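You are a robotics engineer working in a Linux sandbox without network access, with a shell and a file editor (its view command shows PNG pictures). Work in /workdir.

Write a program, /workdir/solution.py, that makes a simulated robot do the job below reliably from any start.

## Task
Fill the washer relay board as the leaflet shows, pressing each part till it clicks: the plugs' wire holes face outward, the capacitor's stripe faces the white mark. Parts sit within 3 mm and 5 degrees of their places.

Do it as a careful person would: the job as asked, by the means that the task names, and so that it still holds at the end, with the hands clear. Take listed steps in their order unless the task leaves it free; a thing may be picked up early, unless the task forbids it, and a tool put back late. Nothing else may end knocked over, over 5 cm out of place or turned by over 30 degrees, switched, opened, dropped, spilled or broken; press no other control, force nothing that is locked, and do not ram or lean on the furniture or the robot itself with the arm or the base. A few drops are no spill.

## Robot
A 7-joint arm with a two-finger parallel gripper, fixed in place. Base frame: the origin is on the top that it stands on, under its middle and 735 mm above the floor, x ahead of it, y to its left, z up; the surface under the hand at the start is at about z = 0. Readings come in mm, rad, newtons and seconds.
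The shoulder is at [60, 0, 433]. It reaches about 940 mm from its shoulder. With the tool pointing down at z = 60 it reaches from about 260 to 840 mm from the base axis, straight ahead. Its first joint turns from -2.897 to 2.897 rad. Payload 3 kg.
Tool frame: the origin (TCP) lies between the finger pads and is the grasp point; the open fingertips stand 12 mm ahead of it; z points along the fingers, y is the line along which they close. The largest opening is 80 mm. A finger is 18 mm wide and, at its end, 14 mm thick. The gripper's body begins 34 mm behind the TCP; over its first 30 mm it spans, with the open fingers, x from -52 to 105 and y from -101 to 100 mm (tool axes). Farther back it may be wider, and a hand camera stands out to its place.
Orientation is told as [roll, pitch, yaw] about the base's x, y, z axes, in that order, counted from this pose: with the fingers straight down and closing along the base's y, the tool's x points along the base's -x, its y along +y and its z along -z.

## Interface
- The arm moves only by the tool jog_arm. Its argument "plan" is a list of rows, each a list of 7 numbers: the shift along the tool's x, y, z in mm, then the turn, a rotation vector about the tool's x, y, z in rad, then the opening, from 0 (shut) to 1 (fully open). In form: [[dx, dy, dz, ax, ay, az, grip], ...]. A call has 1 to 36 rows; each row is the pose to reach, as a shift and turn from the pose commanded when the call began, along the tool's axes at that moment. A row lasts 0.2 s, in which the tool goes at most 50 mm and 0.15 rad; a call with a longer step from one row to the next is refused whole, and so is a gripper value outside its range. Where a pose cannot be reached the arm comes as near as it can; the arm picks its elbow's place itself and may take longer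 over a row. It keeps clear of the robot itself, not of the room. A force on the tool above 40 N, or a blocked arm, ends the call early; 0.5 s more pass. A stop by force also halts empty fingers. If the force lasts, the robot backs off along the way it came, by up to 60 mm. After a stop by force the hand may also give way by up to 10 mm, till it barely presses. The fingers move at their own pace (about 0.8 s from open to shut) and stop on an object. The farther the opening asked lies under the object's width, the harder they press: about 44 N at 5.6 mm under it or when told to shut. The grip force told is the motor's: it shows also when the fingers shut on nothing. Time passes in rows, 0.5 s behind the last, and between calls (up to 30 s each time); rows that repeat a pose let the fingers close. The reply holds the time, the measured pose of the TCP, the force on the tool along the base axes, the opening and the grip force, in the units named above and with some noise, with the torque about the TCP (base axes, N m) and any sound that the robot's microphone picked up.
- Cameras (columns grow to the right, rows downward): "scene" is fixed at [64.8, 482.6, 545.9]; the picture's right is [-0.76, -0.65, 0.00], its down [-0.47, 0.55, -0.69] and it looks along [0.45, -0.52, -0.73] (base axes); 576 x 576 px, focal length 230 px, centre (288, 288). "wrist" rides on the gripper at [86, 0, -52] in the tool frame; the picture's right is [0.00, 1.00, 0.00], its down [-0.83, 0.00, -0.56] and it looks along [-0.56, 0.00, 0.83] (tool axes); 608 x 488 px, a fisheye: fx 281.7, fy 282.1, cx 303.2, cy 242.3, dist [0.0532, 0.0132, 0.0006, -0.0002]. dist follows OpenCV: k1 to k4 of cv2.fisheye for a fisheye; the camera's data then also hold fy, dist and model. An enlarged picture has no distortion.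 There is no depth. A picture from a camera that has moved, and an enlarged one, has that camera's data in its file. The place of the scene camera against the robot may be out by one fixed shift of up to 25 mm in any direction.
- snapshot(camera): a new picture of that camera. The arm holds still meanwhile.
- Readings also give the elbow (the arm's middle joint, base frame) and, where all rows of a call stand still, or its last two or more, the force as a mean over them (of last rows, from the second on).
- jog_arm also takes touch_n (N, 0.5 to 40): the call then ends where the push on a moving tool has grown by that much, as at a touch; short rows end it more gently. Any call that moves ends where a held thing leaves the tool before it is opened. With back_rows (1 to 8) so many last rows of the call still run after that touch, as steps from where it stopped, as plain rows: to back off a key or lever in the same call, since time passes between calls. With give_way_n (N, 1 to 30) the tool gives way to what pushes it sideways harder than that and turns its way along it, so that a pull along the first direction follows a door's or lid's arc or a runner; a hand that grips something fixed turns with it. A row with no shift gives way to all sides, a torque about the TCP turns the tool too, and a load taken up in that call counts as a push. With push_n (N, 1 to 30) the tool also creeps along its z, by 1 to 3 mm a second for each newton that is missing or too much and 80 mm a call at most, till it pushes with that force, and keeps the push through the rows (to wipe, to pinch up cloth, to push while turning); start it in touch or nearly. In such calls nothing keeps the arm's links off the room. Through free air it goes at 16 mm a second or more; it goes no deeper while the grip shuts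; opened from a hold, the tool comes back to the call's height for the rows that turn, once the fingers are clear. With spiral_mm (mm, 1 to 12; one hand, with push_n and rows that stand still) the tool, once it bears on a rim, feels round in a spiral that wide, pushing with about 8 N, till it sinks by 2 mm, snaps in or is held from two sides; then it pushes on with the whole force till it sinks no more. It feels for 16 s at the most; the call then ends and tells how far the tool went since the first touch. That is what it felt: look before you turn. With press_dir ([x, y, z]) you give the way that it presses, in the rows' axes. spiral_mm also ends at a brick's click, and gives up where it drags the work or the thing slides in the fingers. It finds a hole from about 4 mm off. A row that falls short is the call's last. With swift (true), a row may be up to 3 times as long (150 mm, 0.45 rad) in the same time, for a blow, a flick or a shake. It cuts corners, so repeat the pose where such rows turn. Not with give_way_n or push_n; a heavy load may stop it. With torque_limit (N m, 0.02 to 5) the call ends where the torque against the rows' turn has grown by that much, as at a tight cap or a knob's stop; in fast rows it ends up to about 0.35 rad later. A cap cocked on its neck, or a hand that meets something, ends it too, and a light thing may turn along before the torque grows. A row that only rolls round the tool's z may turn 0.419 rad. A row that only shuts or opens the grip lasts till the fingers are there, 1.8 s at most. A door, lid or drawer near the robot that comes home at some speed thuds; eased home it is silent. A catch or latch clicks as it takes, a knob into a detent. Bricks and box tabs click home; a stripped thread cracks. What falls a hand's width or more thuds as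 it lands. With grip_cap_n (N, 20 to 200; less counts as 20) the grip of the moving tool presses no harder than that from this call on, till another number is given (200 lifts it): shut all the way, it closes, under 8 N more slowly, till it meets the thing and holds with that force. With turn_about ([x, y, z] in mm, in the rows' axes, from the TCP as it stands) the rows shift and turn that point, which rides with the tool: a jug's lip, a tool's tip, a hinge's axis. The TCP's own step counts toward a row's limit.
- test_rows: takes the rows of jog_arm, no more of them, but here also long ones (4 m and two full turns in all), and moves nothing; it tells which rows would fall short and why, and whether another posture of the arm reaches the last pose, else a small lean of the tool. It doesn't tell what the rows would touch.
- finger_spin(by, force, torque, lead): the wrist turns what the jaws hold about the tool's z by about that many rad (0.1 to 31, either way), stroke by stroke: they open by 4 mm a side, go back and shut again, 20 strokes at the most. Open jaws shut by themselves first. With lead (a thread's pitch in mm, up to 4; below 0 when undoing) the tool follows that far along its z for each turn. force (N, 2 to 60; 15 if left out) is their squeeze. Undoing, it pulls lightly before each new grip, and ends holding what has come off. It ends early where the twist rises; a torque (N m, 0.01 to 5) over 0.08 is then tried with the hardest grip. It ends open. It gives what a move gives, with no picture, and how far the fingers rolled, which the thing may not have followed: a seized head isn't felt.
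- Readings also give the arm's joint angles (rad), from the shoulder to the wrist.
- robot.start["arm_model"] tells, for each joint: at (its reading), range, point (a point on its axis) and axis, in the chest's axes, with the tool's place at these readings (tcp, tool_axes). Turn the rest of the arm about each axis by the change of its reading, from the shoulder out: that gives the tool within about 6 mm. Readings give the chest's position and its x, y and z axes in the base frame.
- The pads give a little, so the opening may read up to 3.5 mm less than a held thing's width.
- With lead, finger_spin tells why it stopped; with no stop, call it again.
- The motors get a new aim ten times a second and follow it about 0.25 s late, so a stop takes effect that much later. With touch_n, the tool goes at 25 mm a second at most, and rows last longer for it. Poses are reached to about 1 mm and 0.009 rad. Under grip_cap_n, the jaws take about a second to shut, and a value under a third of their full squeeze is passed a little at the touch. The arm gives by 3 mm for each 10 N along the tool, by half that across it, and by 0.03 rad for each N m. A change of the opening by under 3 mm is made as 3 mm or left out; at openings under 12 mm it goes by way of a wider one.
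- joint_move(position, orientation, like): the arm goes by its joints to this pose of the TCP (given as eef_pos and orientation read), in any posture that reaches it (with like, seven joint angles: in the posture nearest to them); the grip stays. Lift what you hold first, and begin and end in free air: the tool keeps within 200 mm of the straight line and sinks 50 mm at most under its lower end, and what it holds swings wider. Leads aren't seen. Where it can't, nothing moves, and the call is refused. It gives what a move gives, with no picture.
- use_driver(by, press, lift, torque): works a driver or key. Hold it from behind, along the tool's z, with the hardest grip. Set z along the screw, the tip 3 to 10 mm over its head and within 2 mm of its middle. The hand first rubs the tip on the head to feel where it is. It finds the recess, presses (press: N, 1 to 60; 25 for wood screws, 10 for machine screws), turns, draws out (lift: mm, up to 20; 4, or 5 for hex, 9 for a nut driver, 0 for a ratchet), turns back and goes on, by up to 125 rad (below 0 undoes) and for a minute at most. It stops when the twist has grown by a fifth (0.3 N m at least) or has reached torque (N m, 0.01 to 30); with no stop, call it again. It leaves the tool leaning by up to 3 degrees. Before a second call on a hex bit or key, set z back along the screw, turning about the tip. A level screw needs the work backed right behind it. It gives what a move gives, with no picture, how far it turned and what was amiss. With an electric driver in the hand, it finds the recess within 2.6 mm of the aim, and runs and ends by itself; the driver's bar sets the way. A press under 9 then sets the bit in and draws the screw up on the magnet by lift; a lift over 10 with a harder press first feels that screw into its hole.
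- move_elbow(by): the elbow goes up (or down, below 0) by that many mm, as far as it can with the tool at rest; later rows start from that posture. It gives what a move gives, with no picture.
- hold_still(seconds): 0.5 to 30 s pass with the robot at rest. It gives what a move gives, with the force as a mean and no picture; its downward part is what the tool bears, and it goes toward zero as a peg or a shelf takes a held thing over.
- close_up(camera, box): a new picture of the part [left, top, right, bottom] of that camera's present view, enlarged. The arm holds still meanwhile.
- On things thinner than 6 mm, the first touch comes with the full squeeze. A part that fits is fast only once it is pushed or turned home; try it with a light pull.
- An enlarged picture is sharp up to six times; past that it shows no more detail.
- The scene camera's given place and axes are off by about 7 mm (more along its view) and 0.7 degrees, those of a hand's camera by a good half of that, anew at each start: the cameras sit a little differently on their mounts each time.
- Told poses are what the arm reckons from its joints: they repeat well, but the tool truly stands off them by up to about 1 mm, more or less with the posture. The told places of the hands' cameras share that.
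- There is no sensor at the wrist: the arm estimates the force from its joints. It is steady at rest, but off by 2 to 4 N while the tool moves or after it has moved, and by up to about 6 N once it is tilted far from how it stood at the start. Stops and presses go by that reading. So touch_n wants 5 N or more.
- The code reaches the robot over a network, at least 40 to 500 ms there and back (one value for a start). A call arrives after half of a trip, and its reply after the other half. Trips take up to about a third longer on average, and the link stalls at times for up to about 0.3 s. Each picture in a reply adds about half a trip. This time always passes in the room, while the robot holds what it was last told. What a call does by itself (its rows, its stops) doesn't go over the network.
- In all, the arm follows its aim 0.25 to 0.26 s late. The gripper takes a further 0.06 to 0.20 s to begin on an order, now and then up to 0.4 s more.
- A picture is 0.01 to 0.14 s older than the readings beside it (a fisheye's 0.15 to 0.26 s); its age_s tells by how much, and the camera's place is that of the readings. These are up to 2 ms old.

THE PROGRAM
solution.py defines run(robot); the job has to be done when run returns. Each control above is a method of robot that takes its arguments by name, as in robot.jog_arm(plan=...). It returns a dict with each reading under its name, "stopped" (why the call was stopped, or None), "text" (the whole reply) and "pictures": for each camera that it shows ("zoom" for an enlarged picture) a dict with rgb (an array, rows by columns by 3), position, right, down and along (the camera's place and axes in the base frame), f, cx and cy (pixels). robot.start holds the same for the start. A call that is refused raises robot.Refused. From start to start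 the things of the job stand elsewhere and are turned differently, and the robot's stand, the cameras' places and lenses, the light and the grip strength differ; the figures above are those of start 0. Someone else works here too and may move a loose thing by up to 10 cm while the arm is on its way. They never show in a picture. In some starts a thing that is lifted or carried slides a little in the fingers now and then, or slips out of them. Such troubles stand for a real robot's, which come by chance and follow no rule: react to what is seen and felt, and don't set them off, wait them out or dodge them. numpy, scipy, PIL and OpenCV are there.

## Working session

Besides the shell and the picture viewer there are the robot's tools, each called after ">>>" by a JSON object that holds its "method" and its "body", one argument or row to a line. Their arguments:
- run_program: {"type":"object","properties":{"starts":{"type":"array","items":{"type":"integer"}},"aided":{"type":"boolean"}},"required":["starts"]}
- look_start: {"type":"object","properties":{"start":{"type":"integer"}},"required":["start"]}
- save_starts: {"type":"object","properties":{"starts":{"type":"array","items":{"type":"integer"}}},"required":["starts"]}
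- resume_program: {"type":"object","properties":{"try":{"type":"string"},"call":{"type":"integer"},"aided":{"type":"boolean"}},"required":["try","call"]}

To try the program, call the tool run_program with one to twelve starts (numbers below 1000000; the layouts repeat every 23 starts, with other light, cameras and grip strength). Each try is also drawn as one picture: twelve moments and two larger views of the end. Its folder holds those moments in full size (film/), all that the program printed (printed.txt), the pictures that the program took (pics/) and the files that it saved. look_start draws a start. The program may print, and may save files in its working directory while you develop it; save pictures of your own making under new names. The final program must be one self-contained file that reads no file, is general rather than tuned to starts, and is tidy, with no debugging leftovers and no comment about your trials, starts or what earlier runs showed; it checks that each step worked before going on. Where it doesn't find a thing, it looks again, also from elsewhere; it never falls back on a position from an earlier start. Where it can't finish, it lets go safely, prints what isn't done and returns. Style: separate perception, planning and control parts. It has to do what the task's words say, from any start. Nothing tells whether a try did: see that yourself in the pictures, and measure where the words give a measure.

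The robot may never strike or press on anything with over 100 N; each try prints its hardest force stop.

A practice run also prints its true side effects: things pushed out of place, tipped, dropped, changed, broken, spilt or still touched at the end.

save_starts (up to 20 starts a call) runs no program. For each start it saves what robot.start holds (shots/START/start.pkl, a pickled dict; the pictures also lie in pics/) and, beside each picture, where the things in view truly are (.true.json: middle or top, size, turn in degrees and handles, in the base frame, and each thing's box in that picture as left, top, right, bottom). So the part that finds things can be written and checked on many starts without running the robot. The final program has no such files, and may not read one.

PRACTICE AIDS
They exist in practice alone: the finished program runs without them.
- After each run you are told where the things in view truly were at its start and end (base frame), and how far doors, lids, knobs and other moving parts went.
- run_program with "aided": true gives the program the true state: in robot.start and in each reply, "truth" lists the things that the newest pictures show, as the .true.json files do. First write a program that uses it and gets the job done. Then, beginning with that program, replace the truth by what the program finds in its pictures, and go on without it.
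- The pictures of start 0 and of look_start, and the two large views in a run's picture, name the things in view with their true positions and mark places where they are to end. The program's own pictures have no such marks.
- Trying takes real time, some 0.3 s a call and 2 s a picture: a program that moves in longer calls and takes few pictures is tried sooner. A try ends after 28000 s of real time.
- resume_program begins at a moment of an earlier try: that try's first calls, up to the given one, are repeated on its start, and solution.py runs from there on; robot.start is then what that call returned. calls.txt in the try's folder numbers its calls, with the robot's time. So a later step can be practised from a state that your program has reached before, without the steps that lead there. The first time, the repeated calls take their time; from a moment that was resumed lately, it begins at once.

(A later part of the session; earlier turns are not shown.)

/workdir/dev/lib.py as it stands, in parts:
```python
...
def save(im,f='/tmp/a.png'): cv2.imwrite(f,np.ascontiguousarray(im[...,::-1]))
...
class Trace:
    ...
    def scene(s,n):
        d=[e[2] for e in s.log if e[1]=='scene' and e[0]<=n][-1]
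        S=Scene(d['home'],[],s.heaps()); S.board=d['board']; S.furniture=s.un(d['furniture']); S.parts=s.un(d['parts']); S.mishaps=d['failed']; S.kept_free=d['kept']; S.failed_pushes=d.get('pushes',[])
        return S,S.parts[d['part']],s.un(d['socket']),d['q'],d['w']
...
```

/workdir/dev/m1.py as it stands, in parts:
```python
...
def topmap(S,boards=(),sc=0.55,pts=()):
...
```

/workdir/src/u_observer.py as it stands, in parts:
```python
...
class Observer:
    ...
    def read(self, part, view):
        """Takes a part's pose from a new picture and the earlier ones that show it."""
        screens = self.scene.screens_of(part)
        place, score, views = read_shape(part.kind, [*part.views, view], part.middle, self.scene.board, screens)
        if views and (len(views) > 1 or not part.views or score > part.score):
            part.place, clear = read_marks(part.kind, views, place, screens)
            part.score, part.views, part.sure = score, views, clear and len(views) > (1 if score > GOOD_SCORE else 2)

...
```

```bash
cd /workdir; cat dev/lib.py dev/t_plan.py dev/t_slide.py dev/m1.py dev/sum.sh dev/trace.py; ls runs | tail -30
```

```text
import sys,glob,time,pickle; sys.path.insert(0,'/workdir/dev')
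from data import load,sheet
for _f in sorted(glob.glob('/workdir/src/*.py')): exec(compile(open(_f).read(),_f,'exec'))
exec(open('/workdir/dev/layouts.py').read())
BP={v[2]:flat_pose(*v[0],v[1]*DEG) for v in LAY.values()}
np.set_printoptions(precision=3,suppress=True,linewidth=170)
def dataset(k):
    d=load(f'/workdir/data/{k}.pkl'); lens=Lens(); V={}
    for e in d['log']:
        if e['tag']=='scene0': continue
        v=View(e['pic'],lens,e['tool'],e['open']); v.P=e['P']; v.true_tool=e['tool']; V.setdefault(e['tag'],[]).append(v)
    return V,lens,d['things']
def draw(view,pts,col=(255,0,255),im=None,up=1):
    im=cv2.resize(view.rgb,None,fx=up,fy=up,interpolation=cv2.INTER_CUBIC) if im is None else im
    for p in view.pixels(pts): 
        q=np.round((p+.5)*up-.5).astype(int)
        if 0<=q[0]<im.shape[1] and 0<=q[1]<im.shape[0]: im[q[1],q[0]]=col; im[q[1],q[0]-1]=col; im[q[1]-1,q[0]]=col
    return im
def save(im,f='/tmp/a.png'): cv2.imwrite(f,np.ascontiguousarray(im[...,::-1]))
def cdataset(k):
    V,lens,th=dataset(k); lens.error,lens.balance,B=pickle.load(open('/workdir/data/cal.pkl','rb'))[k]
    return V,lens,th,B
NAMES={'small transformer':TRANSFORMER,'can capacitor':CAPACITOR,'heat sink':HEAT_SINK,'heater relay':HEATER_RELAY,'cube relay':CUBE_RELAY,'round buzzer':BUZZER,'fuse carrier':FUSE,'red terminal plug':RED_PLUG,'white terminal plug':WHITE_PLUG,'blue terminal plug':BLUE_PLUG}
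def crop(v,P,r,S=96,im=None):
    c=v.pixels(np.array(P,float)); h=r*v.scale(np.array(P,float))
    M=np.array([[2*h/S,0,c[0]-h],[0,2*h/S,c[1]-h]])
    return cv2.warpAffine(v.rgb if im is None else im,M,(S,S),flags=cv2.WARP_INVERSE_MAP|cv2.INTER_LINEAR)
def scene_of(k):
    B,L,h,parts=pickle.load(open(f'/workdir/data/scene{k}.pkl','rb'))
    H=Heaps.__new__(Heaps); vars(H).update(h); H.distances=H.distances.astype(np.float32)
    S=Scene(B,leaflet_boxes(L),H); S.parts=[Part(KINDS[i],T,True,True,True) for i,T in parts]; return S
import json,os
def rundir(r): return r if os.path.isdir(r) else sorted(glob.glob(f'/workdir/runs/*{r}'))[-1]
class Trace:
    def __init__(s,r):
        s.dir=rundir(r); d=pickle.load(open(s.dir+'/trace.pkl','rb')); s.log=d['log']; s.h=d['heaps']; s.wide=d.get('wide'); s.pics=None
    def heaps(s):
        H=Heaps.__new__(Heaps); H.to_map,h=s.h
        H.distances=depths(h if h.ndim==3 else MAP_LEVELS<h[...,None]); return H
    def picture(s,d):
        if s.pics is None: s.pics=[(f,json.load(open(f))) for f in sorted(glob.glob(s.dir+'/pics/*.json')) if 'true' not in f]
        f=min(s.pics,key=lambda p:np.abs(np.subtract(p[1]['position'],d['told'][:3,3])).sum()+10*np.abs(np.subtract(p[1]['along'],d['told'][:3,2])).sum()+abs(p[1].get('f',0)-d['focal'][0]))[0]
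        return cv2.imread(f[:-5]+'.png')[...,::-1].copy()
    def un(s,x):
        if isinstance(x,tuple):
            if x[0]=='View':
                v=View.__new__(View); vars(v).update(x[1]); v.lens=Lens(); v.lens.error,v.lens.balance=x[1]['lens']; v.layers={}; v.rgb=s.picture(x[1]); return v
            if x[0]=='Kind': return KINDS[x[1]]
            if x[0]=='Socket': return SOCKETS[x[1]]
            if x[0]=='Box': return Box(x[1],x[2])
            if x[0]=='Part': return Part(**({'seen':True}|{k:(s.un(v) if k!='views' else []) for k,v in x[1].items()}))
        if isinstance(x,list): return [s.un(y) for y in x]
        return x
    def calls(s,name,n=None): return [(e[0],s.un(e[2]),s.un(e[3])) for e in s.log if e[1]==name and (n is None or e[0] in np.ravel(n))]
    def scene(s,n):
        d=[e[2] for e in s.log if e[1]=='scene' and e[0]<=n][-1]
        S=Scene(d['home'],[],s.heaps()); S.board=d['board']; S.furniture=s.un(d['furniture']); S.parts=s.un(d['parts']); S.mishaps=d['failed']; S.kept_free=d['kept']; S.failed_pushes=d.get('pushes',[])
        return S,S.parts[d['part']],s.un(d['socket']),d['q'],d['w']
def show_fit(v,kind,T,S=200,r=28): return crop(v,T[:3,3],r,S,draw(v,apply(T,visible_wire(part_wire(kind))(v,T).points)))
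exec(open('/workdir/dev/lib.py').read())
def desc(T): return f"{np.degrees(np.arcsin(T[2,0])):.0f}"
def dry(S,k,q=np.array([0,-.2,0,2.3,0,1.0,-.3])):
    t0=time.time(); log=[]
    for s in SOCKETS:
        row=''
        for it in range(5):
            for p in S.loose(s.kind):
                m=plan_move(S,p,s,q,80)
                if m: break
            if not m: row+='NOPLAN'+str(apply(inverse(S.home),p.middle).round()); S.parts.remove(p); break
            q=m.bring.joints[m.bring.costs_from(m.way[-1]).argmin()]
            if m.socket: p.place,p.socket=S.board@s.seat,s; row+='I'+(desc(m.bring.tool) if abs(m.bring.tool[2,0])>.01 else ''); break
            flip=abs(m.rests[2,2]-p.place[2,2])>.7 and p.lean<.09
            row+=('F' if flip else 'M')+desc(m.take.tool)+','; p.place=m.rests
        log.append(s.name+':'+row)
    print(k,round(time.time()-t0),' '.join(log),flush=True)
if __name__=='__main__' and sys.argv[0].endswith('t_plan.py'):
    for k in map(int,sys.argv[1:]): dry(scene_of(k),k)
exec(open('/workdir/dev/m1.py').read().split("if __name__=='__main__' and len")[0])
def rel(S,B): E=inverse(S.home)@B; return f'({E[0,3]:.0f},{E[1,3]:.0f},{np.degrees(yaw_of(E)):.0f})'
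def tilts(scene):
    o=[];board=scene.board
    for s in SOCKETS:
        r=next(seating_reaches(Space([PLATE.placed(board),SOCKET_BLOCK.placed(board)]+[x.kind.box.placed(board@x.seat) for x in SOCKETS[:SOCKETS.index(s)]]+scene.furniture),board,s),None)
        o.append('X' if r is None else f'{np.degrees(np.arcsin(r[1].tool[2,0])):.0f}')
    return ' '.join(o)
def bring(S,g,rho,trail,pts):

    for i in range(10):
        t=time.time(); r=plan_slide(S,g)
        if not r: print('  none',round(time.time()-t)); break
        p=r[0]; n=min(len(p.boards)-1,13)
        for x in dict.fromkeys(sum((x.in_the_way for x in r),[])): x in S.parts and S.parts.remove(x); print('  moved',x.kind.name)
        B=p.boards[n]@flat_pose(*np.random.randn(2)*rho,np.random.randn()*rho*.003)
        pts.append(p.reach.tool[:3,3]); S.move_board(B); trail.append(B)
        print('  push',[(*x.stroke.contact[:2].astype(int).tolist(),len(x.boards)*10-10) for x in r],f'tilt {np.degrees(np.arcsin(p.reach.tool[2,0])):.0f} ',rel(S,B),f'grief {g(B[None])[0]:.1f}',round(time.time()-t),flush=True)
rho=float(sys.argv[1])
for k in map(int,sys.argv[2:]):
    S=scene_of(k); t=time.time(); stuck=S.loose(BLUE_PLUG)[0] if k in(20,22) else None
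    print(k,can_be_filled(S)); trail=[];pts=[]
    bring(S,lack_of_room(S,2,stuck),rho,trail,pts); print('  ',tilts(S))
    im=topmap(S,trail[-1:],pts=pts); cv2.putText(im,str(k),(5,20),0,.7,(0,0,0),2); save(im,f'/tmp/sl{k}.png')
    S.parts=[Part(s.kind,S.board@s.seat,True,True,True,socket=s) for s in SOCKETS]; print('  back'); bring(S,out_of_place(S),rho,trail,pts)
exec(open('/workdir/dev/lib.py').read())
def topmap(S,boards=(),sc=0.55,pts=()):
    W,Hh=int(1300*sc),int(760*sc); im=np.full((Hh,W,3),235,np.uint8)
    toh=inverse(S.home)
    def px(P): 
        q=apply(toh,P); return np.round(np.stack([(q[...,0]+650)*sc,(420-q[...,1])*sc],-1)).astype(np.int32)
    ys,xs=np.mgrid[:Hh,:W]; P=apply(S.home,np.stack([xs/sc-650,420-ys/sc,0*xs],-1))
    h=np.max([(S.heaps.distance(P+Z*z)<0)*(z+3) for z in range(0,170,12)],0); im[h>0]=np.stack([255-h,200-h,60+0*h],-1)[h>0].clip(0,255)
    def poly(b,c,t=1): cv2.polylines(im,[cv2.convexHull(px(b.corners()))],True,c,t)
    for b in S.furniture[:2]: poly(b,(0,0,0))
    poly(STAND,(90,90,90),2); poly(PEDESTAL,(90,90,90)); poly(COLUMN,(150,150,150))
    poly(PLATE.placed(S.home),(0,0,255)); poly(FRAME.placed(S.home),(0,0,255))
    for B in boards: poly(PLATE.placed(B),(0,160,0)); poly(FRAME.placed(B),(0,160,0))
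    for p in S.parts: poly(p.box,(255,0,0))
    for p in pts: cv2.circle(im,tuple(map(int,px(p))),3,(255,0,255),-1)
    return im
if __name__=='__main__' and len(sys.argv)>1 and 'm1' in sys.argv[0]:
    ims=[]
    for k in map(int,sys.argv[1:]):
        im=topmap(scene_of(k)); cv2.putText(im,str(k),(5,20),0,.7,(0,0,0),2); ims.append(im)
    save(np.vstack([np.hstack(ims[i:i+2]) for i in range(0,len(ims),2)]))
#!/bin/bash
# compact summary of a traced run
for r in "$@"; do d=$(ls -d /workdir/runs/*$r | tail -1); echo "## $d"; grep -E "plan_move|^[A-Z]|REFUSED|real|slide|stroke" $(ls $d/log.txt $d/printed.txt 2>/dev/null | head -1) | sed -E 's/plan_move == //; s/ open [0-9]+//; s/ tilt / /' | cut -c1-${W:-130}; done


# ---------------------------------------------------------------- DEV TRACE
import pickle, time, io
np.set_printoptions(precision=2, suppress=True, linewidth=200)
class _D: n=0; log=[]; things=[]; t0=time.time(); arm=None; scene=None
_print=print
def print(*a,**k):
    with open('log.txt','a') as _h: _print(*a,file=_h)
    if not str(a[0]).startswith('Trouble') and not isinstance(a[0],int): _print(*a)
def _p(*a): print(_D.n,*a)
def _f(a,d=1): return '('+' '.join(f'{x:.{d}f}' for x in np.ravel(a))+')'
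def _pp(T): return _f(T[:3,3])+f' tilt {np.degrees(np.arccos(np.clip(T[2,2],-1,1))):.0f} yaw {np.degrees(yaw_of(T)):.1f}'
def _dd(A,B): E=inverse(A)@B; return _f(E[:3,3])+_f(np.degrees(turn_vector(E[:3,:3])))
def _truth(p):
    if not _D.things: return ''
    t=min(_D.things,key=lambda t:np.linalg.norm(np.subtract(t['centre'],p)))
    return f" | true {t['name'][:9]} d{_f(np.subtract(p,t['centre']))} tilt {t['tilt']} yaw {t['yaw']}"
class _Proxy:
    def __init__(s,r): s.r=r; s.start=r.start; s.Refused=r.Refused
    def __getattr__(s,n):
        def call(**k):
            try: r=getattr(s.r,n)(**k)
            except s.Refused as e: _p('    REFUSED',n,str(e)[:60],_f(_D.obs.arm.joints,2),'>',_f(k.get('like',[0]),2),_f(k.get('position',[0]),0)); raise
            _D.n+=1
            t=r.get('truth'); t=t['things'] if isinstance(t,dict) else t
            if t: _D.things=[x for x in t if 'size' in x and max(x['size'])<40]
            if n in('jog_arm','joint_move') and (r.get('stopped') or r.get('heard') or 'touch_n' in k and k['touch_n']>15):
                _p('   ',n,{a:k[a] for a in k if a in('touch_n','push_n')},r['eef_pos'],'F',r['force'],'w',r['gripper_width'],(r.get('stopped') or '').split(';')[0][-60:],r.get('heard') or '',r.get('the tool went since the first touch') or '')
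            return r
        return call
_vi=View.__init__
def _vinit(s,*a): _vi(s,*a); s.n=_D.n
View.__init__=_vinit
View.__getstate__=lambda s:{k:v for k,v in vars(s).items() if k not in('rgb','layers')}
def _plain(x):
    if isinstance(x,View): return ('View',x.__getstate__()|{'lens':(x.lens.error,x.lens.balance)})
    if isinstance(x,Kind): return ('Kind',KINDS.index(x))
    if isinstance(x,Box): return ('Box',x.frame,x.half)
    if isinstance(x,Socket): return ('Socket',SOCKETS.index(x))
    if isinstance(x,Part): return ('Part',{k:_plain(v) for k,v in vars(x).items()})
    if isinstance(x,(list,tuple)): return [_plain(y) for y in x]
    return x if isinstance(x,(np.ndarray,int,float,str,bool,np.floating,np.bool_)) else None
def _wrap(name,show,keep=True):
    f=globals()[name]
    def g(*a,**k):
        t=time.time(); pa=_plain(a) if keep else None; r=f(*a,**k); s=show(r,*a,**k)
        if keep: _D.log.append((_D.n,name,pa,_plain(r)))
        if s: _p(name,s,f'[{time.time()-t:.0f}s]'*(time.time()-t>3))
        return r
    globals()[name]=g
_wrap('fit_board',lambda r,v,g,*a,**k:f'{r[1]:.2f} {_dd(g,r[0])}')
_wrap('calibrate',lambda r,*a:f'{_f(r[0],3)} {_pp(r[1])} worst {r[2]:.2f}')
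_wrap('find_leaflet',lambda r,*a:'None' if r is None else _pp(r))
_wrap('read_shape',lambda r,k,vs,*a:f'{k.name} v{[v.n for v in r[2]]}/{vs[-1].n} {r[1]:.2f} {_pp(r[0])}' if r[1]>.4 else f'{k.name} {r[1]:.2f}')
_wrap('read_marks',lambda r,*a:'')
_wrap('relocate',lambda r,k,v,T,*a:f'{k.name} {r[1]:.2f} d{_f(r[0][:3,3]-T[:3,3])} {np.degrees(gap(T,r[0])[1]):.1f}')
_wrap('locate_held',lambda r,k,v,T:f'{k.name} {r[1]:.2f} d{_f(r[0][:3,3]-T[:3,3])}{_f(np.degrees(turn_vector(r[0][:3,:3]@T[:3,:3].T)))}'+_truth(apply(v.tool,r[0][:3,3])))
_wrap('face_stripe',lambda r,vs,T,*a:f'{r[1]:.2f} turned {np.degrees(gap(T,r[0])[1]):.0f} yaw {np.degrees(yaw_of(r[0])):.0f}')
_wrap('orient',lambda r,k,vs,*a:'' if len(vs)<2 or min(r[1:])>.3 else f'{k.name} {r[1]:.2f} {r[2]:.2f}')
_wrap('locate',lambda r,*a,**k:'')
_wrap('find_spots',lambda r,*a:'')
def _tilt(T): return f'{np.degrees(np.arcsin(T[2,0])):.0f}'
def _sm(m,scene,part,socket,q,w):
    _D.log.append((_D.n,'scene',dict(home=scene.home,board=scene.board,furniture=_plain(scene.furniture),parts=_plain(scene.parts),failed=list(scene.mishaps),pushes=list(scene.failed_pushes),kept=list(scene.kept_free),part=scene.parts.index(part),socket=_plain(socket),q=q,w=w),None))
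    return f'== {socket.name if socket else "-"} {part.kind.name} '+('NONE' if not m else f'{"FIT" if m.socket else "SET"} tilt {_tilt(m.take.tool)}>{_tilt(m.bring.tool)} open {m.take.opening:.0f} to {_f(m.bring.tool[:3,3],0)}')
_wrap('plan_move',_sm,False)
def _wm(cls,name,show):
    f=getattr(cls,name)
    def g(s,*a,**k):
        r=f(s,*a,**k); t=show(r,s,*a,**k)
        if t: _p(name,t)
        return r
    setattr(cls,name,g)
_wm(Observer,'scan',lambda r,s,*a,**k:' '.join(f'{p.kind.name[:6]}:{p.score:.2f}{_f(p.middle[:2],0)}' for p in s.sightings if p.score>.55))
_wm(Observer,'inspect',lambda r,s,p:f'{p.kind.name} {"LOST " if p not in s.scene.parts else ""}{"SURE" if p.sure else "unsure"} {len(p.views)}/{len(p.looks)} {p.score:.2f} {_pp(p.place)}'+(_truth(p.middle) if not p.last_moved else ''))
_wrap('gripped',lambda r,k,h,w:f'{k.name} w {w} expect {width_of(k,squeezed(k,h)):.1f}..{width_of(k,h):.1f} FAIL' if r is None else '',False)
_wm(Observer,'finds_seated',lambda r,s,p,k:f'{r}'+_truth(p.middle))
def _rel(S): E=inverse(S.home)@S.board; return f'({E[0,3]:.0f},{E[1,3]:.0f},{np.degrees(yaw_of(E)):.1f})'
_wm(Observer,'measure_board',lambda r,s:'stroke-> '+_rel(s.scene))
def _sl(r,scene,g):
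    _D.log.append((_D.n,'scene',dict(home=scene.home,board=scene.board,furniture=_plain(scene.furniture),parts=_plain(scene.parts),failed=list(scene.mishaps),pushes=list(scene.failed_pushes),kept=list(scene.kept_free),part=0,socket=None,q=None,w=0),None))
    return f'{[(*x.stroke.contact[:2].astype(int).tolist(),len(x.boards)*10-10,_tilt(x.reach.tool)) for x in r]} grief {g(scene.board[None])[0]:.1f}'
_wrap('plan_slide',_sl,False)
_wm(Observer,'go_look',lambda r,s,sp,P,*a,**k:'' if r else f'NO WAY to {_f(P,0)} from {_f(s.arm.joints,3)} w {s.arm.opening} hand {sp.hand_room(s.arm.tool,s.arm.opening):.0f} arm {sp.arm_room(s.arm.joints):.0f}')
_wm(Hand,'press',lambda r,s,T:f'{r:.1f} off {_f((s.arm.tool-T)[:2,3])}')
_run=run
def run(robot):
    oi=Observer.__init__
    def ni(s,arm): oi(s,arm); _D.obs=s
    Observer.__init__=ni
    try: _run(_Proxy(robot))
    except Exception:
        print(__import__('traceback').format_exc())
    finally:
        H=_D.obs.scene and _D.obs.scene.heaps
        S=_D.obs.scene
        if S: _D.log.append((_D.n,'scene',dict(home=S.home,board=S.board,furniture=_plain(S.furniture),parts=_plain(S.parts),failed=[],kept=[],part=0,socket=None,q=None,w=0),None))
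        pickle.dump(dict(log=_D.log,wide=_plain(_D.obs.wide_views),heaps=H and (H.to_map,H.distances<0)),open('trace.pkl','wb')); _p('real',round(time.time()-_D.t0),'cpu',round(time.process_time()),'robot',_D.obs.arm.reply['t'],'MB',__import__('resource').getrusage(0).ru_maxrss//1024)
016_start120
016_start133
017_start138
017_start139
017_start140
017_start141
017_start159
017_start160
018_start161
018_start162
018_start164
018_start165
018_start168
018_start171
018_start174
018_start177
018_start181
018_start182
019_start184
019_start185
019_start186
019_start187
019_start188
019_start190
019_start193
019_start198
019_start201
019_start204
019_start205
019_start206
```

```bash
cd /workdir; export OMP_NUM_THREADS=1 OPENBLAS_NUM_THREADS=1; grep -h -E "calibrate|real" runs/019_*/log.txt | cut -c1-150; cat > /tmp/t1.py <<'E'
exec(open('/workdir/dev/m1.py').read().split("if __name__=='__main__' and len")[0])
ims=[]
for k in (0,1,2,3,6,21):
    S=Trace(f'019_start{184+k}').scene(9999)[0]
    im=topmap(S); cv2.putText(im,str(k),(5,20),0,.7,(0,0,0),2); ims.append(im)
save(np.vstack([np.hstack(ims[i:i+2]) for i in range(0,len(ims),2)]))
E
python3 /tmp/t1.py
```

```text
28 calibrate (3.860 0.147 2.242 0.001 -0.003 -0.001) (244.5 81.6 0.0) tilt 0 yaw -44.9 worst 0.31 
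202 real 1141 cpu 216 robot 438.3 MB 334
27 calibrate (-0.110 1.460 1.143 -0.003 -0.003 -0.002) (208.3 116.4 0.0) tilt 0 yaw -45.3 worst 0.27 
402 real 1568 cpu 355 robot 902.3 MB 338
41 calibrate (1.880 -0.139 -6.485 0.008 0.005 0.000) (292.9 -31.8 0.0) tilt 0 yaw -134.8 worst 0.28 
197 real 989 cpu 159 robot 402.9 MB 339
30 calibrate (-1.993 1.844 3.347 0.001 0.004 0.000) (244.3 81.4 0.0) tilt 0 yaw -45.2 worst 0.55 
187 real 1040 cpu 176 robot 397.5 MB 329
30 calibrate (2.189 -2.171 -3.620 0.000 0.002 0.000) (230.1 -114.4 0.0) tilt 0 yaw -90.1 worst 0.32 
199 real 1026 cpu 157 robot 484.7 MB 334
28 calibrate (-3.489 2.526 9.314 -0.003 0.004 0.005) (208.9 116.5 0.0) tilt 0 yaw -44.6 worst 0.31 
224 real 1027 cpu 166 robot 398.1 MB 338
30 calibrate (3.360 1.449 4.354 -0.003 0.000 -0.000) (229.7 -114.7 0.0) tilt 0 yaw -89.9 worst 0.31 
169 real 856 cpu 136 robot 352.8 MB 332
30 calibrate (2.903 0.181 -7.339 -0.002 -0.003 -0.002) (229.5 -114.9 0.0) tilt 0 yaw -89.6 worst 0.30 
193 real 968 cpu 150 robot 378.1 MB 330
31 calibrate (-1.858 -3.072 -11.415 -0.000 -0.000 0.000) (229.9 -114.6 0.0) tilt 0 yaw -90.1 worst 0.28 
220 real 1128 cpu 219 robot 477.1 MB 340
30 calibrate (-0.235 -3.637 3.188 -0.007 0.003 -0.006) (230.4 82.2 0.0) tilt 0 yaw -89.1 worst 0.83 
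340 real 1568 cpu 415 robot 822.8 MB 335
26 calibrate (2.126 -3.881 2.453 -0.006 -0.001 0.000) (173.4 150.7 0.0) tilt 0 yaw -44.9 worst 0.68 
204 real 1032 cpu 157 robot 465.8 MB 333
39 calibrate (-1.806 -1.749 4.833 0.003 0.000 0.001) (229.8 184.8 0.0) tilt 0 yaw -90.0 worst 0.28 
201 real 1046 cpu 177 robot 432.9 MB 334
```

View /tmp/a.png

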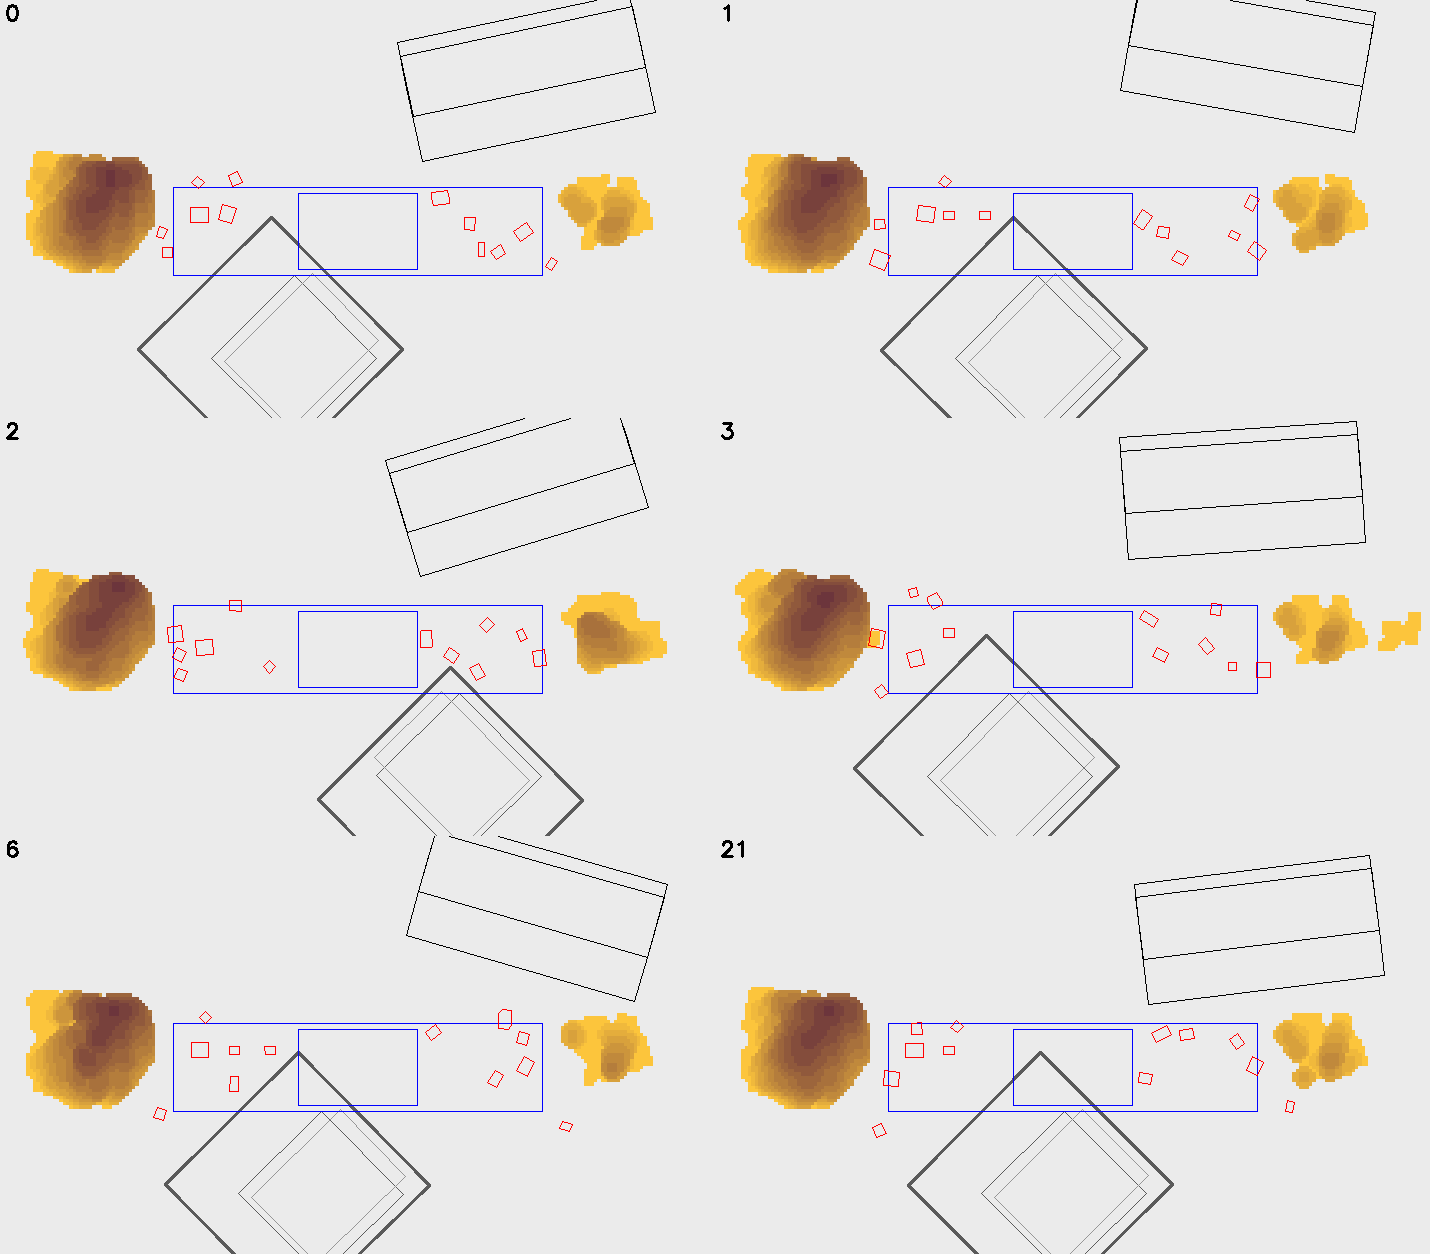

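```bash
cd /workdir; cat src/e_board.py; sed -n 1,40p runs/019_start204/log.txt | cut -c1-160
```

```text
# ======================================================================================
# Perception: the board
# ======================================================================================

def outline_of(kind, margin=0.0):
    length, width = 2 * (kind.half[:2] + margin)
    return circle(length) if kind.round else rectangle(length, width)


def socket_wire(socket):
    tight = 0.3 if socket.kind.round else 0.0
    walls = Wire.prism(outline_of(socket.kind, SOCKET_WALL - tight), BOARD_TOP, SOCKET_TOP, 1.6)
    mouth = Wire.drawn(outline_of(socket.kind, SOCKET_PLAY - tight), SOCKET_TOP, 1.6)
    return Wire.joined([walls, mouth]).placed(flat_pose(socket.x, socket.y, 0))


BOARD_WIRE = Wire.joined([socket_wire(socket) for socket in SOCKETS]
                         + [Wire.drawn(rectangle(*2 * (FRAME.half[:2] - inset)), FRAME_TOP, 5) for inset in (0, RIM_WIDTH)])
SOCKET_TINTS = {"F1": (-0.7, -0.4), "J1": (1.0, 0.1), "J3": (-0.4, 0.6)}
BOARD_TINT, PLATE_TINT = (0.3, -0.9), (-0.15, 0.15)


def ground_points(frame, half_x, half_y, step, height):
    """A level grid of points round a frame's origin, as rows along y and columns along x."""
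    xs, ys = np.meshgrid(np.arange(-half_x, half_x + 1e-6, step), np.arange(-half_y, half_y + 1e-6, step))
    return apply(frame, np.stack([xs, ys, np.full_like(xs, height)], -1))


def board_pattern(points):
    """The tints of the empty board and of its surroundings at points in its axes, and where they are known."""
    x, y = np.abs(points[..., 0]), np.abs(points[..., 1])
    pattern = np.zeros((*x.shape, 2), np.float32)
    pattern[(x > FRAME.half[0]) | (y > FRAME.half[1])] = PLATE_TINT
    pattern[(x < FRAME.half[0] - RIM_WIDTH) & (y < FRAME.half[1] - RIM_WIDTH)] = BOARD_TINT
    for socket in SOCKETS:
        inside = (np.abs(points[..., :2] - (socket.x, socket.y)) < socket.kind.half[:2] + SOCKET_WALL).all(-1)
        pattern[inside] = SOCKET_TINTS.get(socket.name, (0, 0))
    return pattern, (x < 175) & (y < PLATE.half[1])


def spot_board(view, around, reach, step=4.0):
    """Rough poses of the board near a place, by its colours; the likeliest comes first."""
    ground = ground_points(pose(None, (*around[:2], 0)), reach + 196, reach + 196, step, SOCKET_FLOOR)
    shown = view.shows(ground).astype(np.float32)[..., None]
    seen = np.clip(tints(view.colours(ground)), -1.1, 1.1) * shown

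    def sums(image, pattern):
        return cv2.matchTemplate(image.astype(np.float32), pattern.astype(np.float32), cv2.TM_CCORR)

    found = []
    for yaw in np.arange(0, 360, 4) * DEG:
        pattern, known = board_pattern(ground_points(flat_pose(0, 0, -yaw), 196, 196, step, 0))
        pattern = (pattern - pattern[known].mean(0)) * known[..., None]
        count = sums(shown, known) + 1
        means = [sums(seen[..., channel], known) / count for channel in (0, 1)]
        spread = sums((seen ** 2).sum(-1), known) - count * (means[0] ** 2 + means[1] ** 2)
        match = sums(seen, pattern) - sum(means[channel] * sums(shown, pattern[..., channel]) for channel in (0, 1))
        match /= np.sqrt((np.maximum(spread, 0) + 0.02 * known.sum()) * (pattern ** 2).sum())
        row, column = np.unravel_index(match.argmax(), match.shape)
        found.append((match.max(), flat_pose(*ground[row + len(pattern) // 2, column + len(pattern) // 2, :2], yaw)))
    distinct = []
    for _, place in sorted(found, key=lambda entry: -entry[0]):
        if all(gap(place, other)[0] > 40 or gap(place, other)[1] > 1 for other in distinct):
            distinct.append(place)
    return distinct[:4]


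def fit_board(view, guess, screens=(), reach=16.0, swing=4 * DEG):
    """The board's pose as one picture shows it, and the share of its edges that were found."""
    outlines = visible_wire(BOARD_WIRE, screens, outline=True)
    wire = outlines(view, guess)
    if len(wire.points) < 60:
        return guess, 0.0
    turned = [guess @ flat_pose(0, 0, angle) for angle in np.arange(-swing, swing + 1e-6, 2 * DEG)]
    shifts = grid(*[spaced(-reach, reach, 2.0)] * 2, [0])
    merits = np.array([edge_merits(view, wire.placed(place), shifts, 2.0, "hues") for place in turned])
    which_turn, which_shift = np.unravel_index(merits.argmax(), merits.shape)
    start = shifted(turned[which_turn], shifts[which_shift] + Z * SOCKET_TOP)

    def arrange(values, _):
        return start @ nudge(values) @ pose(None, -Z * SOCKET_TOP), view.camera

    leeway = (5, 5, 5, 0.02, 0.02, 0.03)
    change, _ = fit_wire([view], outlines, arrange, np.zeros(6), leeway, (5, 4, 3, 2), "hues")
    change, agreement = fit_wire([view], visible_wire(BOARD_WIRE, screens), arrange, change, leeway, (1.4, 1, 0.8, 0.8))
    return arrange(change, 0)[0], agreement


def level(view, board):
    """The level pose at the board's true height that looks like a fitted one."""
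    middle = apply(board, Z * SOCKET_TOP)
    ray = middle - view.eye
    return flat_pose(*(middle + ray * (SOCKET_TOP - middle[2]) / ray[2])[:2], yaw_of(board))


def calibrate(views, boards):
    """The error of the camera's mount and the board's pose that explain the poses fitted in several pictures."""
    marks = grid((-70, 70), (-42, 38), [SOCKET_TOP])
    seen = [view.pixels(apply(board, marks)) for view, board in zip(views, boards)]
    start = level(views[0], boards[0])

    def misses(values):
        board = start @ nudge(values[6:])
        rows = [(view.pixels(apply(board, marks), view.told @ nudge(values[:6])) - pixels).ravel()
                / view.scale(board[:3, 3]) / 0.5 for view, pixels in zip(views, seen)]
        return np.concatenate([*rows, values / (4, 4, 4, 0.008, 0.008, 0.008, 50, 50, 0.5, 0.002, 0.002, 1)])

    values = optimize.least_squares(misses, np.zeros(12), x_scale=(1, 1, 1, 0.005, 0.005, 0.005) * 2).x
    board = start @ nudge(values[6:])
    return values[:6], flat_pose(*board[:2, 3], yaw_of(board)), np.abs(misses(values)[:-12]).max() * 0.5


def colour_balance(views, board):
    """Factors for red, green and blue that make the grey sockets' rims grey."""
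    rims = apply(board, np.concatenate([
        Wire.drawn(outline_of(socket.kind, 1.8), SOCKET_TOP, 2).points + (socket.x, socket.y, 0)
        for socket in SOCKETS if socket.y > -20]))
    colours = np.concatenate([sample(view.rgb, view.pixels(rims[view.shows(rims)])) for view in views])
    red, blue = np.exp(-np.median(tints(colours[colours.max(1) < 250]), 0))
    return np.array([red, 1, blue], np.float32)
5 fit_board 0.64 (2.0 0.1 2.8)(-0.2 -0.3 -1.7) 
11 find_leaflet (426.0 -176.4 0.0) tilt 0 yaw -97.7 
17 fit_board 0.70 (-4.3 0.6 4.3)(0.7 -0.3 0.2) 
20 fit_board 0.68 (-4.0 0.6 4.3)(0.4 -0.8 0.3) 
24 fit_board 0.70 (-4.3 0.4 4.2)(0.4 0.4 0.3) 
30 fit_board 0.66 (-2.6 2.6 2.7)(-0.0 -0.0 0.2) 
30 calibrate (-0.235 -3.637 3.188 -0.007 0.003 -0.006) (230.4 82.2 0.0) tilt 0 yaw -89.1 worst 0.83 
30 find_leaflet (424.9 -174.8 0.0) tilt 0 yaw -97.1 [6s]
46 scan transf:0.92(198 428) heat s:0.89(253 380) cube r:0.62(248 376) buzzer:0.73(247 382) white :0.64(250 377) buzzer:0.77(203 242) cube r:0.72(311 359) buzze
60 scan transf:0.92(198 428) heat s:0.89(253 380) cube r:0.62(248 376) buzzer:0.73(247 382) white :0.64(250 377) buzzer:0.77(203 242) cube r:0.72(311 359) buzze
76 read_shape red plug v[76]/76 0.80 (263.4 -281.9 6.5) tilt 90 yaw 120.4 
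80 read_shape red plug v[76]/80 0.80 (263.4 -281.9 6.5) tilt 90 yaw 120.4 [16s]
84 read_shape red plug v[76]/84 0.80 (263.4 -281.9 6.5) tilt 90 yaw 120.4 [6s]
87 read_shape red plug v[76, 87]/87 0.61 (260.9 -282.6 6.5) tilt 90 yaw 118.7 [4s]
91 read_shape red plug v[76, 91]/91 0.68 (262.9 -281.7 8.8) tilt 91 yaw 120.4 [4s]
91 inspect red plug SURE 2/5 0.68 (262.9 -281.7 8.8) tilt 91 yaw -59.6 | true red termi d(1.9 -0.7 1.8) tilt 90 yaw -62.0
95 read_shape cube relay v[95]/95 0.75 (290.7 -224.2 16.6) tilt 90 yaw 62.8 
99 read_shape cube relay v[99]/99 0.92 (292.8 -226.6 16.6) tilt 90 yaw 61.0 [6s]
103 read_shape cube relay v[99, 103]/103 0.75 (292.7 -227.3 16.4) tilt 90 yaw 151.8 
103 inspect cube relay SURE 2/3 0.75 (292.7 -227.3 16.4) tilt 90 yaw -28.2 | true cube rela d(0.7 -0.3 -0.6) tilt 90 yaw 151.0
107 read_shape fuse carrier v[107]/107 0.85 (204.5 -128.1 14.6) tilt 90 yaw 81.1 
113 read_shape fuse carrier v[113]/113 0.88 (201.3 -126.3 14.7) tilt 90 yaw 80.9 [3s]
116 read_shape fuse carrier v[113, 116]/116 0.92 (202.5 -125.9 15.2) tilt 90 yaw 80.7 
116 inspect fuse carrier SURE 2/3 0.92 (202.5 -125.9 15.2) tilt 90 yaw 80.7 | true fuse carr d(-2.5 -0.9 0.2) tilt 90 yaw -100.0
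120 read_shape capacitor v[120]/120 0.79 (271.7 -83.4 18.0) tilt 90 yaw 5.0 
126 read_shape capacitor v[120, 126]/126 0.70 (272.2 -82.6 20.3) tilt 90 yaw 4.4 [4s]
126 inspect capacitor SURE 2/2 0.70 (272.2 -82.6 20.3) tilt 90 yaw 4.4 | true can capac d(-0.8 -1.6 2.3) tilt 90 yaw -176.0
130 read_shape blue plug v[130]/130 0.87 (165.9 -74.9 16.2) tilt 90 yaw 3.3 
135 read_shape blue plug v[130, 135]/135 0.86 (165.8 -76.0 17.6) tilt 90 yaw 3.6 [8s]
135 inspect blue plug SURE 2/2 0.86 (165.8 -76.0 17.6) tilt 90 yaw -176.4 | true blue term d(-1.2 1.0 1.6) tilt 90 yaw -178.0
141 read_shape buzzer v[141]/141 0.81 (195.9 241.7 17.0) tilt 0 yaw 3.9 
145 read_shape buzzer v[141]/145 0.81 (195.9 241.7 17.0) tilt 0 yaw 3.9 [5s]
148 read_shape buzzer v[148]/148 0.91 (196.9 245.0 17.0) tilt 0 yaw 0.3 [4s]
154 read_shape buzzer v[148, 154]/154 0.86 (196.6 245.4 17.0) tilt 0 yaw 4.7 
154 inspect buzzer SURE 2/4 0.86 (196.6 245.4 17.0) tilt 0 yaw 4.7 | true round buz d(-1.4 0.4 0.0) tilt 0 yaw 90.0
157 read_shape cube relay v[157]/157 0.79 (258.3 310.5 20.5) tilt 0 yaw 90.9 
163 read_shape cube relay v[157, 163]/163 0.68 (258.5 310.1 20.8) tilt 0 yaw 93.1 
163 inspect cube relay SURE 2/2 0.68 (258.5 310.1 20.8) tilt 0 yaw -86.9 | true cube rela d(-1.5 0.1 0.8) tilt 0 yaw 90.0
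166 read_shape heat sink v[166]/166 0.79 (250.4 379.5 17.0) tilt 90 yaw -61.9 
169 read_shape heat sink v[166]/169 0.79 (250.4 379.5 17.0) tilt 90 yaw -61.9 [23s]
```

```bash
cd /workdir; cat src/d_views.py
```

```text
# ======================================================================================
# Perception: pictures, and fitting wire models to them
# ======================================================================================

CAMERA_MOUNT = pose(turn(Y * -0.5974) @ turn(Z * np.pi / 2), (86.4, 0, -51.8))
HAND_BLUR = 2.5
# For each colour its hue and that hue's half width in degrees, and its least saturation.
HUES = {"orange": (22, 8, 0.36), "yellow": (49, 7, 0.4), "green": (137, 25, 0.17), "red": (-3, 13, 0.3),
        "blue": (226, 13, 0.3)}


def nudge(change):
    """The pose of a small shift and turn, given as six numbers."""
    return pose(turn(change[3:6]), change[:3])


class Lens:
    """What all pictures of the hand's camera share: the error of its mount and its colour cast."""

    def __init__(self):
        self.error = np.zeros(6)
        self.balance = np.ones(3, np.float32)


class View:
    """One picture of the hand's camera, with the hand as it stood."""

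    def __init__(self, picture, lens, tool, opening):
        self.rgb, self.lens, self.tool, self.opening = np.asarray(picture["rgb"]), lens, tool, opening
        axes = np.column_stack([picture[name] for name in ("right", "down", "along")])
        self.told = pose(Rotation.from_matrix(axes).as_matrix(), picture["position"])
        self.focal = np.array([picture["f"], picture.get("fy", picture["f"])], float)
        self.centre = np.array([picture["cx"], picture["cy"]], float)
        self.bend = picture.get("dist") if "fish" in str(picture.get("model")) else None

    @property
    def camera(self):
        return self.told @ nudge(self.lens.error)

    @property
    def eye(self):
        return self.camera[:3, 3]

    def pixels(self, points, camera=None):
        seen = apply(inverse(self.camera if camera is None else camera), points)
        if self.bend is None:
            return seen[..., :2] / np.maximum(seen[..., 2:], 1e-3) * self.focal + self.centre
        angle = np.arctan2(np.linalg.norm(seen[..., :2], axis=-1, keepdims=True), seen[..., 2:])
        radius = angle * (1 + sum(k * angle ** (2 * n + 2) for n, k in enumerate(self.bend)))
        return unit(seen[..., :2]) * radius * self.focal + self.centre

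    def scale(self, point):
        """Pixels to a millimetre at a point."""
        offset = point - self.told[:3, 3]
        return self.focal[0] / (max(offset @ self.told[:3, 2], 20) if self.bend is None else np.linalg.norm(offset))

    def covers(self, pixels, border=2):
        inside = ((pixels > border) & (pixels < np.array(self.rgb.shape[1::-1]) - 1 - border)).all(-1)
        return inside if self.bend is None else inside & (np.linalg.norm(pixels - self.centre, axis=-1) < 322)

    def shows(self, points, screens=()):
        """Whether points lie in the picture with neither the hand, the robot nor a screen before them."""
        shown, eye = self.covers(self.pixels(points)), self.eye
        hand = [box.grown(HAND_BLUR).placed(self.tool) for box in finger_boxes(self.opening) + HAND_BODY[:1]]
        for box in [*hand, *BASE_BOXES, *screens]:
            shown &= ~box.hides(points, eye)
        return shown

    def layer(self, name):
        """The picture as "tones", whose contrast counts alike in light and shade, as "hues", in which shadows
        and creases have no edges, or as its likeness to a named colour."""
        if name == "tones":
            return cv2.GaussianBlur(np.log(self.rgb.astype(np.float32) + 24), (0, 0), 0.8)
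        if name == "hues":
            return cv2.GaussianBlur(tints(self.rgb), (0, 0), 1.2)
        return likeness(cv2.GaussianBlur(self.rgb * self.lens.balance, (0, 0), 1.0), name)[..., None]

    def colours(self, points):
        """The colours seen at points, freed from the camera's cast."""
        return sample(self.rgb, self.pixels(points)).astype(np.float32) * self.lens.balance


def tints(colours):
    """Red and blue against green, on a logarithmic scale: a colour without its brightness."""
    tones = np.log(np.asarray(colours, np.float32) + 8)
    return tones[..., ::2] - tones[..., 1:2]


def ramp(values, zero, one):
    return np.clip((values - zero) / (one - zero), 0, 1)


def likeness(image, colour):
    """How much each pixel of a balanced picture looks like a colour, from 0 to 1."""
    hue, saturation, value = cv2.split(cv2.cvtColor(image / np.float32(255), cv2.COLOR_RGB2HSV))
    if colour in HUES:
        middle, width, palest = HUES[colour]
        return (ramp(np.abs(wrap(hue - middle, 360)), width + 2, width - 2) * ramp(saturation, palest - 0.05, palest + 0.05)
                * ramp(value, 0.04, 0.08))
    light = value / np.percentile(value[::4, ::4], 75)
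    warmth = (image[..., 0] - image[..., 2]) / (255 * value + 8)
    if colour == "black":
        return np.maximum(ramp(light, 0.42, 0.25), ramp(np.abs(warmth), 0.12, 0.06) * ramp(light, 0.95, 0.55))
    return ramp(warmth, -0.02, 0.04) * ramp(saturation, 0.3, 0.2) * ramp(light, 0.3, 0.55)


def sample(image, pixels):
    flat = np.asarray(pixels, np.float32).reshape(-1, 2)
    padded = np.zeros((-(-len(flat) // 1024) * 1024 or 1024, 2), np.float32)
    padded[:len(flat)] = flat
    values = cv2.remap(image, padded.reshape(-1, 1024, 2), None, cv2.INTER_LINEAR, borderMode=cv2.BORDER_REPLICATE)
    return values.reshape(len(padded), -1)[:len(flat)].reshape(*np.shape(pixels)[:-1], *image.shape[2:])


@dataclass
class Wire:
    """Points on the edges of a body, each with the edge's direction and the normals of its two faces."""
    points: np.ndarray
    tangents: np.ndarray
    normals: np.ndarray
    smooth: np.ndarray

    @staticmethod
    def joined(wires):
        return Wire(*map(np.concatenate, zip(*(vars(wire).values() for wire in wires))))

    @staticmethod
    def line(start, end, normals, step, smooth=False):
        count = max(1, round(np.linalg.norm(end - start) / step))
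        points = start + (end - start) * ((np.arange(count) + 0.5) / count)[:, None]
        return Wire(points, np.tile(unit(end - start), (count, 1)), np.tile(normals, (count, 1, 1)),
                    np.full(count, smooth))

    @staticmethod
    def prism(outline, low, high, step):
        """A convex outline, anticlockwise, drawn up from one height to another."""
        corners = np.column_stack([outline, np.zeros(len(outline))])
        sides = unit(np.cross(np.roll(corners, -1, 0) - corners, Z))
        wires = []
        for start, end, side, before in zip(corners, np.roll(corners, -1, 0), sides, np.roll(sides, 1, 0)):
            wires += [Wire.line(start + Z * high, end + Z * high, (side, Z), step),
                      Wire.line(start + Z * low, end + Z * low, (side, -Z), step),
                      Wire.line(start + Z * low, start + Z * high, (side, before), step, side @ before > 0.9)]
        return Wire.joined(wires)

    @staticmethod
    def drawn(outline, height, step):
        """An outline that lies on a level face."""
        corners = np.column_stack([outline, np.full(len(outline), height)])
        return Wire.joined([Wire.line(a, b, (Z, Z), step) for a, b in zip(corners, np.roll(corners, -1, 0))])

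    def only(self, chosen):
        return Wire(*(values[chosen] for values in vars(self).values()))

    def placed(self, matrix):
        return Wire(apply(matrix, self.points), self.tangents @ matrix[:3, :3].T, self.normals @ matrix[:3, :3].T,
                    self.smooth)

    def facing(self, eye):
        """Which points can be seen from the eye, and which of them lie on the body's outline."""
        front = np.einsum("nki,ni->nk", self.normals, unit(eye - self.points)) > 0
        outline = front[:, 0] != front[:, 1]
        return outline | (front[:, 0] & ~self.smooth), outline


def rectangle(length, width):
    return np.array([(1, 1), (-1, 1), (-1, -1), (1, -1)]) * (length / 2, width / 2)


def circle(diameter, corners=36):
    angles = np.arange(corners) * 2 * np.pi / corners
    return np.column_stack([np.cos(angles), np.sin(angles)]) * diameter / 2


def edge_profiles(view, wire, reach, camera, layer):
    """Pixels and picture normals of a placed wire, and the contrast at steps along each normal."""
    pixels = view.pixels(wire.points, camera)
    along = unit(view.pixels(wire.points + 0.2 * wire.tangents, camera) - pixels)
    across = along[:, ::-1] * (1, -1)
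    scale = view.scale(wire.points.mean(0))
    step = max(0.5, 0.12 * scale)
    offsets = np.arange(-int(reach * scale / step) - 3, int(reach * scale / step) + 4) * step
    places = pixels[:, None] + across[:, None] * offsets[:, None]
    along = along[:, None] * max(1, 0.4 * scale)
    tones = sum(sample(view.layer(layer), places + along * shift) for shift in (-1, 0, 1)) / 3
    return pixels, across, offsets[2:-2], np.linalg.norm(tones[:, 4:] - tones[:, :-4], axis=-1)


def nearest_edges(view, wire, reach, camera, layer):
    """For each point of a placed wire, the pixel of the likeliest edge, the normal there and a weight."""
    pixels, across, offsets, contrast = edge_profiles(view, wire, reach, camera, layer)
    peaks = (contrast[:, 1:-1] >= contrast[:, :-2]) & (contrast[:, 1:-1] > contrast[:, 2:])
    merit = peaks * np.sqrt(contrast[:, 1:-1]) * np.exp(-0.7 * (offsets[1:-1] / offsets[-1]) ** 2)
    best, rows = merit.argmax(1) + 1, np.arange(len(pixels))
    before, peak, after = (contrast[rows, best + k] for k in (-1, 0, 1))
    finer = np.clip((after - before) / (2 * (2 * peak - before - after) + 1e-6), -0.5, 0.5)
    found = pixels + across * (offsets[best] + finer * (offsets[1] - offsets[0]))[:, None]
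    return found, across, peaks.any(1) * np.clip((peak - 0.04) / 0.16, 0, 1)


def fit_wire(views, wire_for, arrange, values, leeway, reaches, layer="tones"):
    """Adjusts values till a wire model lies on the edges in the pictures.

    wire_for(view, place) gives the points of the model to use, and arrange(values, index) the poses of the
    model and of the camera for a view. Values leave zero by about their leeway. Gives the values, and the
    share of the model's points that lie on an edge.
    """
    values, leeway = np.array(values, float), np.array(leeway, float)
    steps = np.diag(np.minimum(leeway, 1) * 1e-3)
    agreement = 0.0
    for reach in reaches:
        slopes, misses, weights = [], [], []
        for index, view in enumerate(views):
            place, camera = arrange(values, index)
            wire = wire_for(view, place)
            if len(wire.points) < 8:
                continue
            found, across, weight = nearest_edges(view, wire.placed(place), reach, camera, layer)
            across = across / view.scale(apply(place, wire.points.mean(0)))

            def miss(trial):
                model, eye = arrange(trial, index)
                return ((found - view.pixels(apply(model, wire.points), eye)) * across).sum(1)

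            misses.append(miss(values))
            slopes.append(np.column_stack([(misses[-1] - miss(values + step)) / step.sum() for step in steps]))
            weights.append(weight)
        if not misses:
            break
        slope, left, weight = np.concatenate(slopes), np.concatenate(misses), np.concatenate(weights)
        change = np.zeros(len(values))
        for spread in (0.6, 0.4, 0.3):
            trust = weight / (1 + ((left - slope @ change) / (spread * reach)) ** 2) ** 2
            change = np.linalg.solve(slope.T @ (slope * trust[:, None]) + np.diag(leeway ** -2),
                                     slope.T @ (trust * left) - values / leeway ** 2)
        values += change
        agreement = np.mean(np.minimum(2 * weight, 1) * np.exp(-((left - slope @ change) / 0.45) ** 2))
    return values, agreement


def visible_wire(wire, screens=(), outline=False):
    """A chooser of those points of a wire, or of its outline, that a view shows."""
    def choose(view, place):
        placed = wire.placed(place)
        return wire.only(placed.facing(view.eye)[outline] & view.shows(placed.points, screens))
    return choose


def shifted_pixels(view, points, shifts):
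    """The pixels of points under each of many small shifts."""
    pixels = view.pixels(points)
    slopes = (view.pixels(points + np.eye(3)[:, None]) - pixels).reshape(3, -1)
    return (pixels.ravel() + shifts @ slopes).reshape(len(shifts), -1, 2).astype(np.float32)


def edge_merits(view, wire, shifts, blur, layer):
    """How well a placed wire lies within a blur of the picture's edges under each shift, from 0 to 1."""
    wire = wire.only(slice(None, None, max(1, len(wire.points) // 200)))
    across = unit(view.pixels(wire.points + 0.2 * wire.tangents) - view.pixels(wire.points))[:, ::-1] * (1, -1)
    side = (across * max(1.0, blur * view.scale(wire.points.mean(0)))).astype(np.float32)
    places = shifted_pixels(view, wire.points, shifts)
    step = sample(view.layer(layer), places + side) - sample(view.layer(layer), places - side)
    return (np.minimum(np.einsum("snc,snc->sn", step, step) / 0.36, 1) ** 0.25).mean(1)
```

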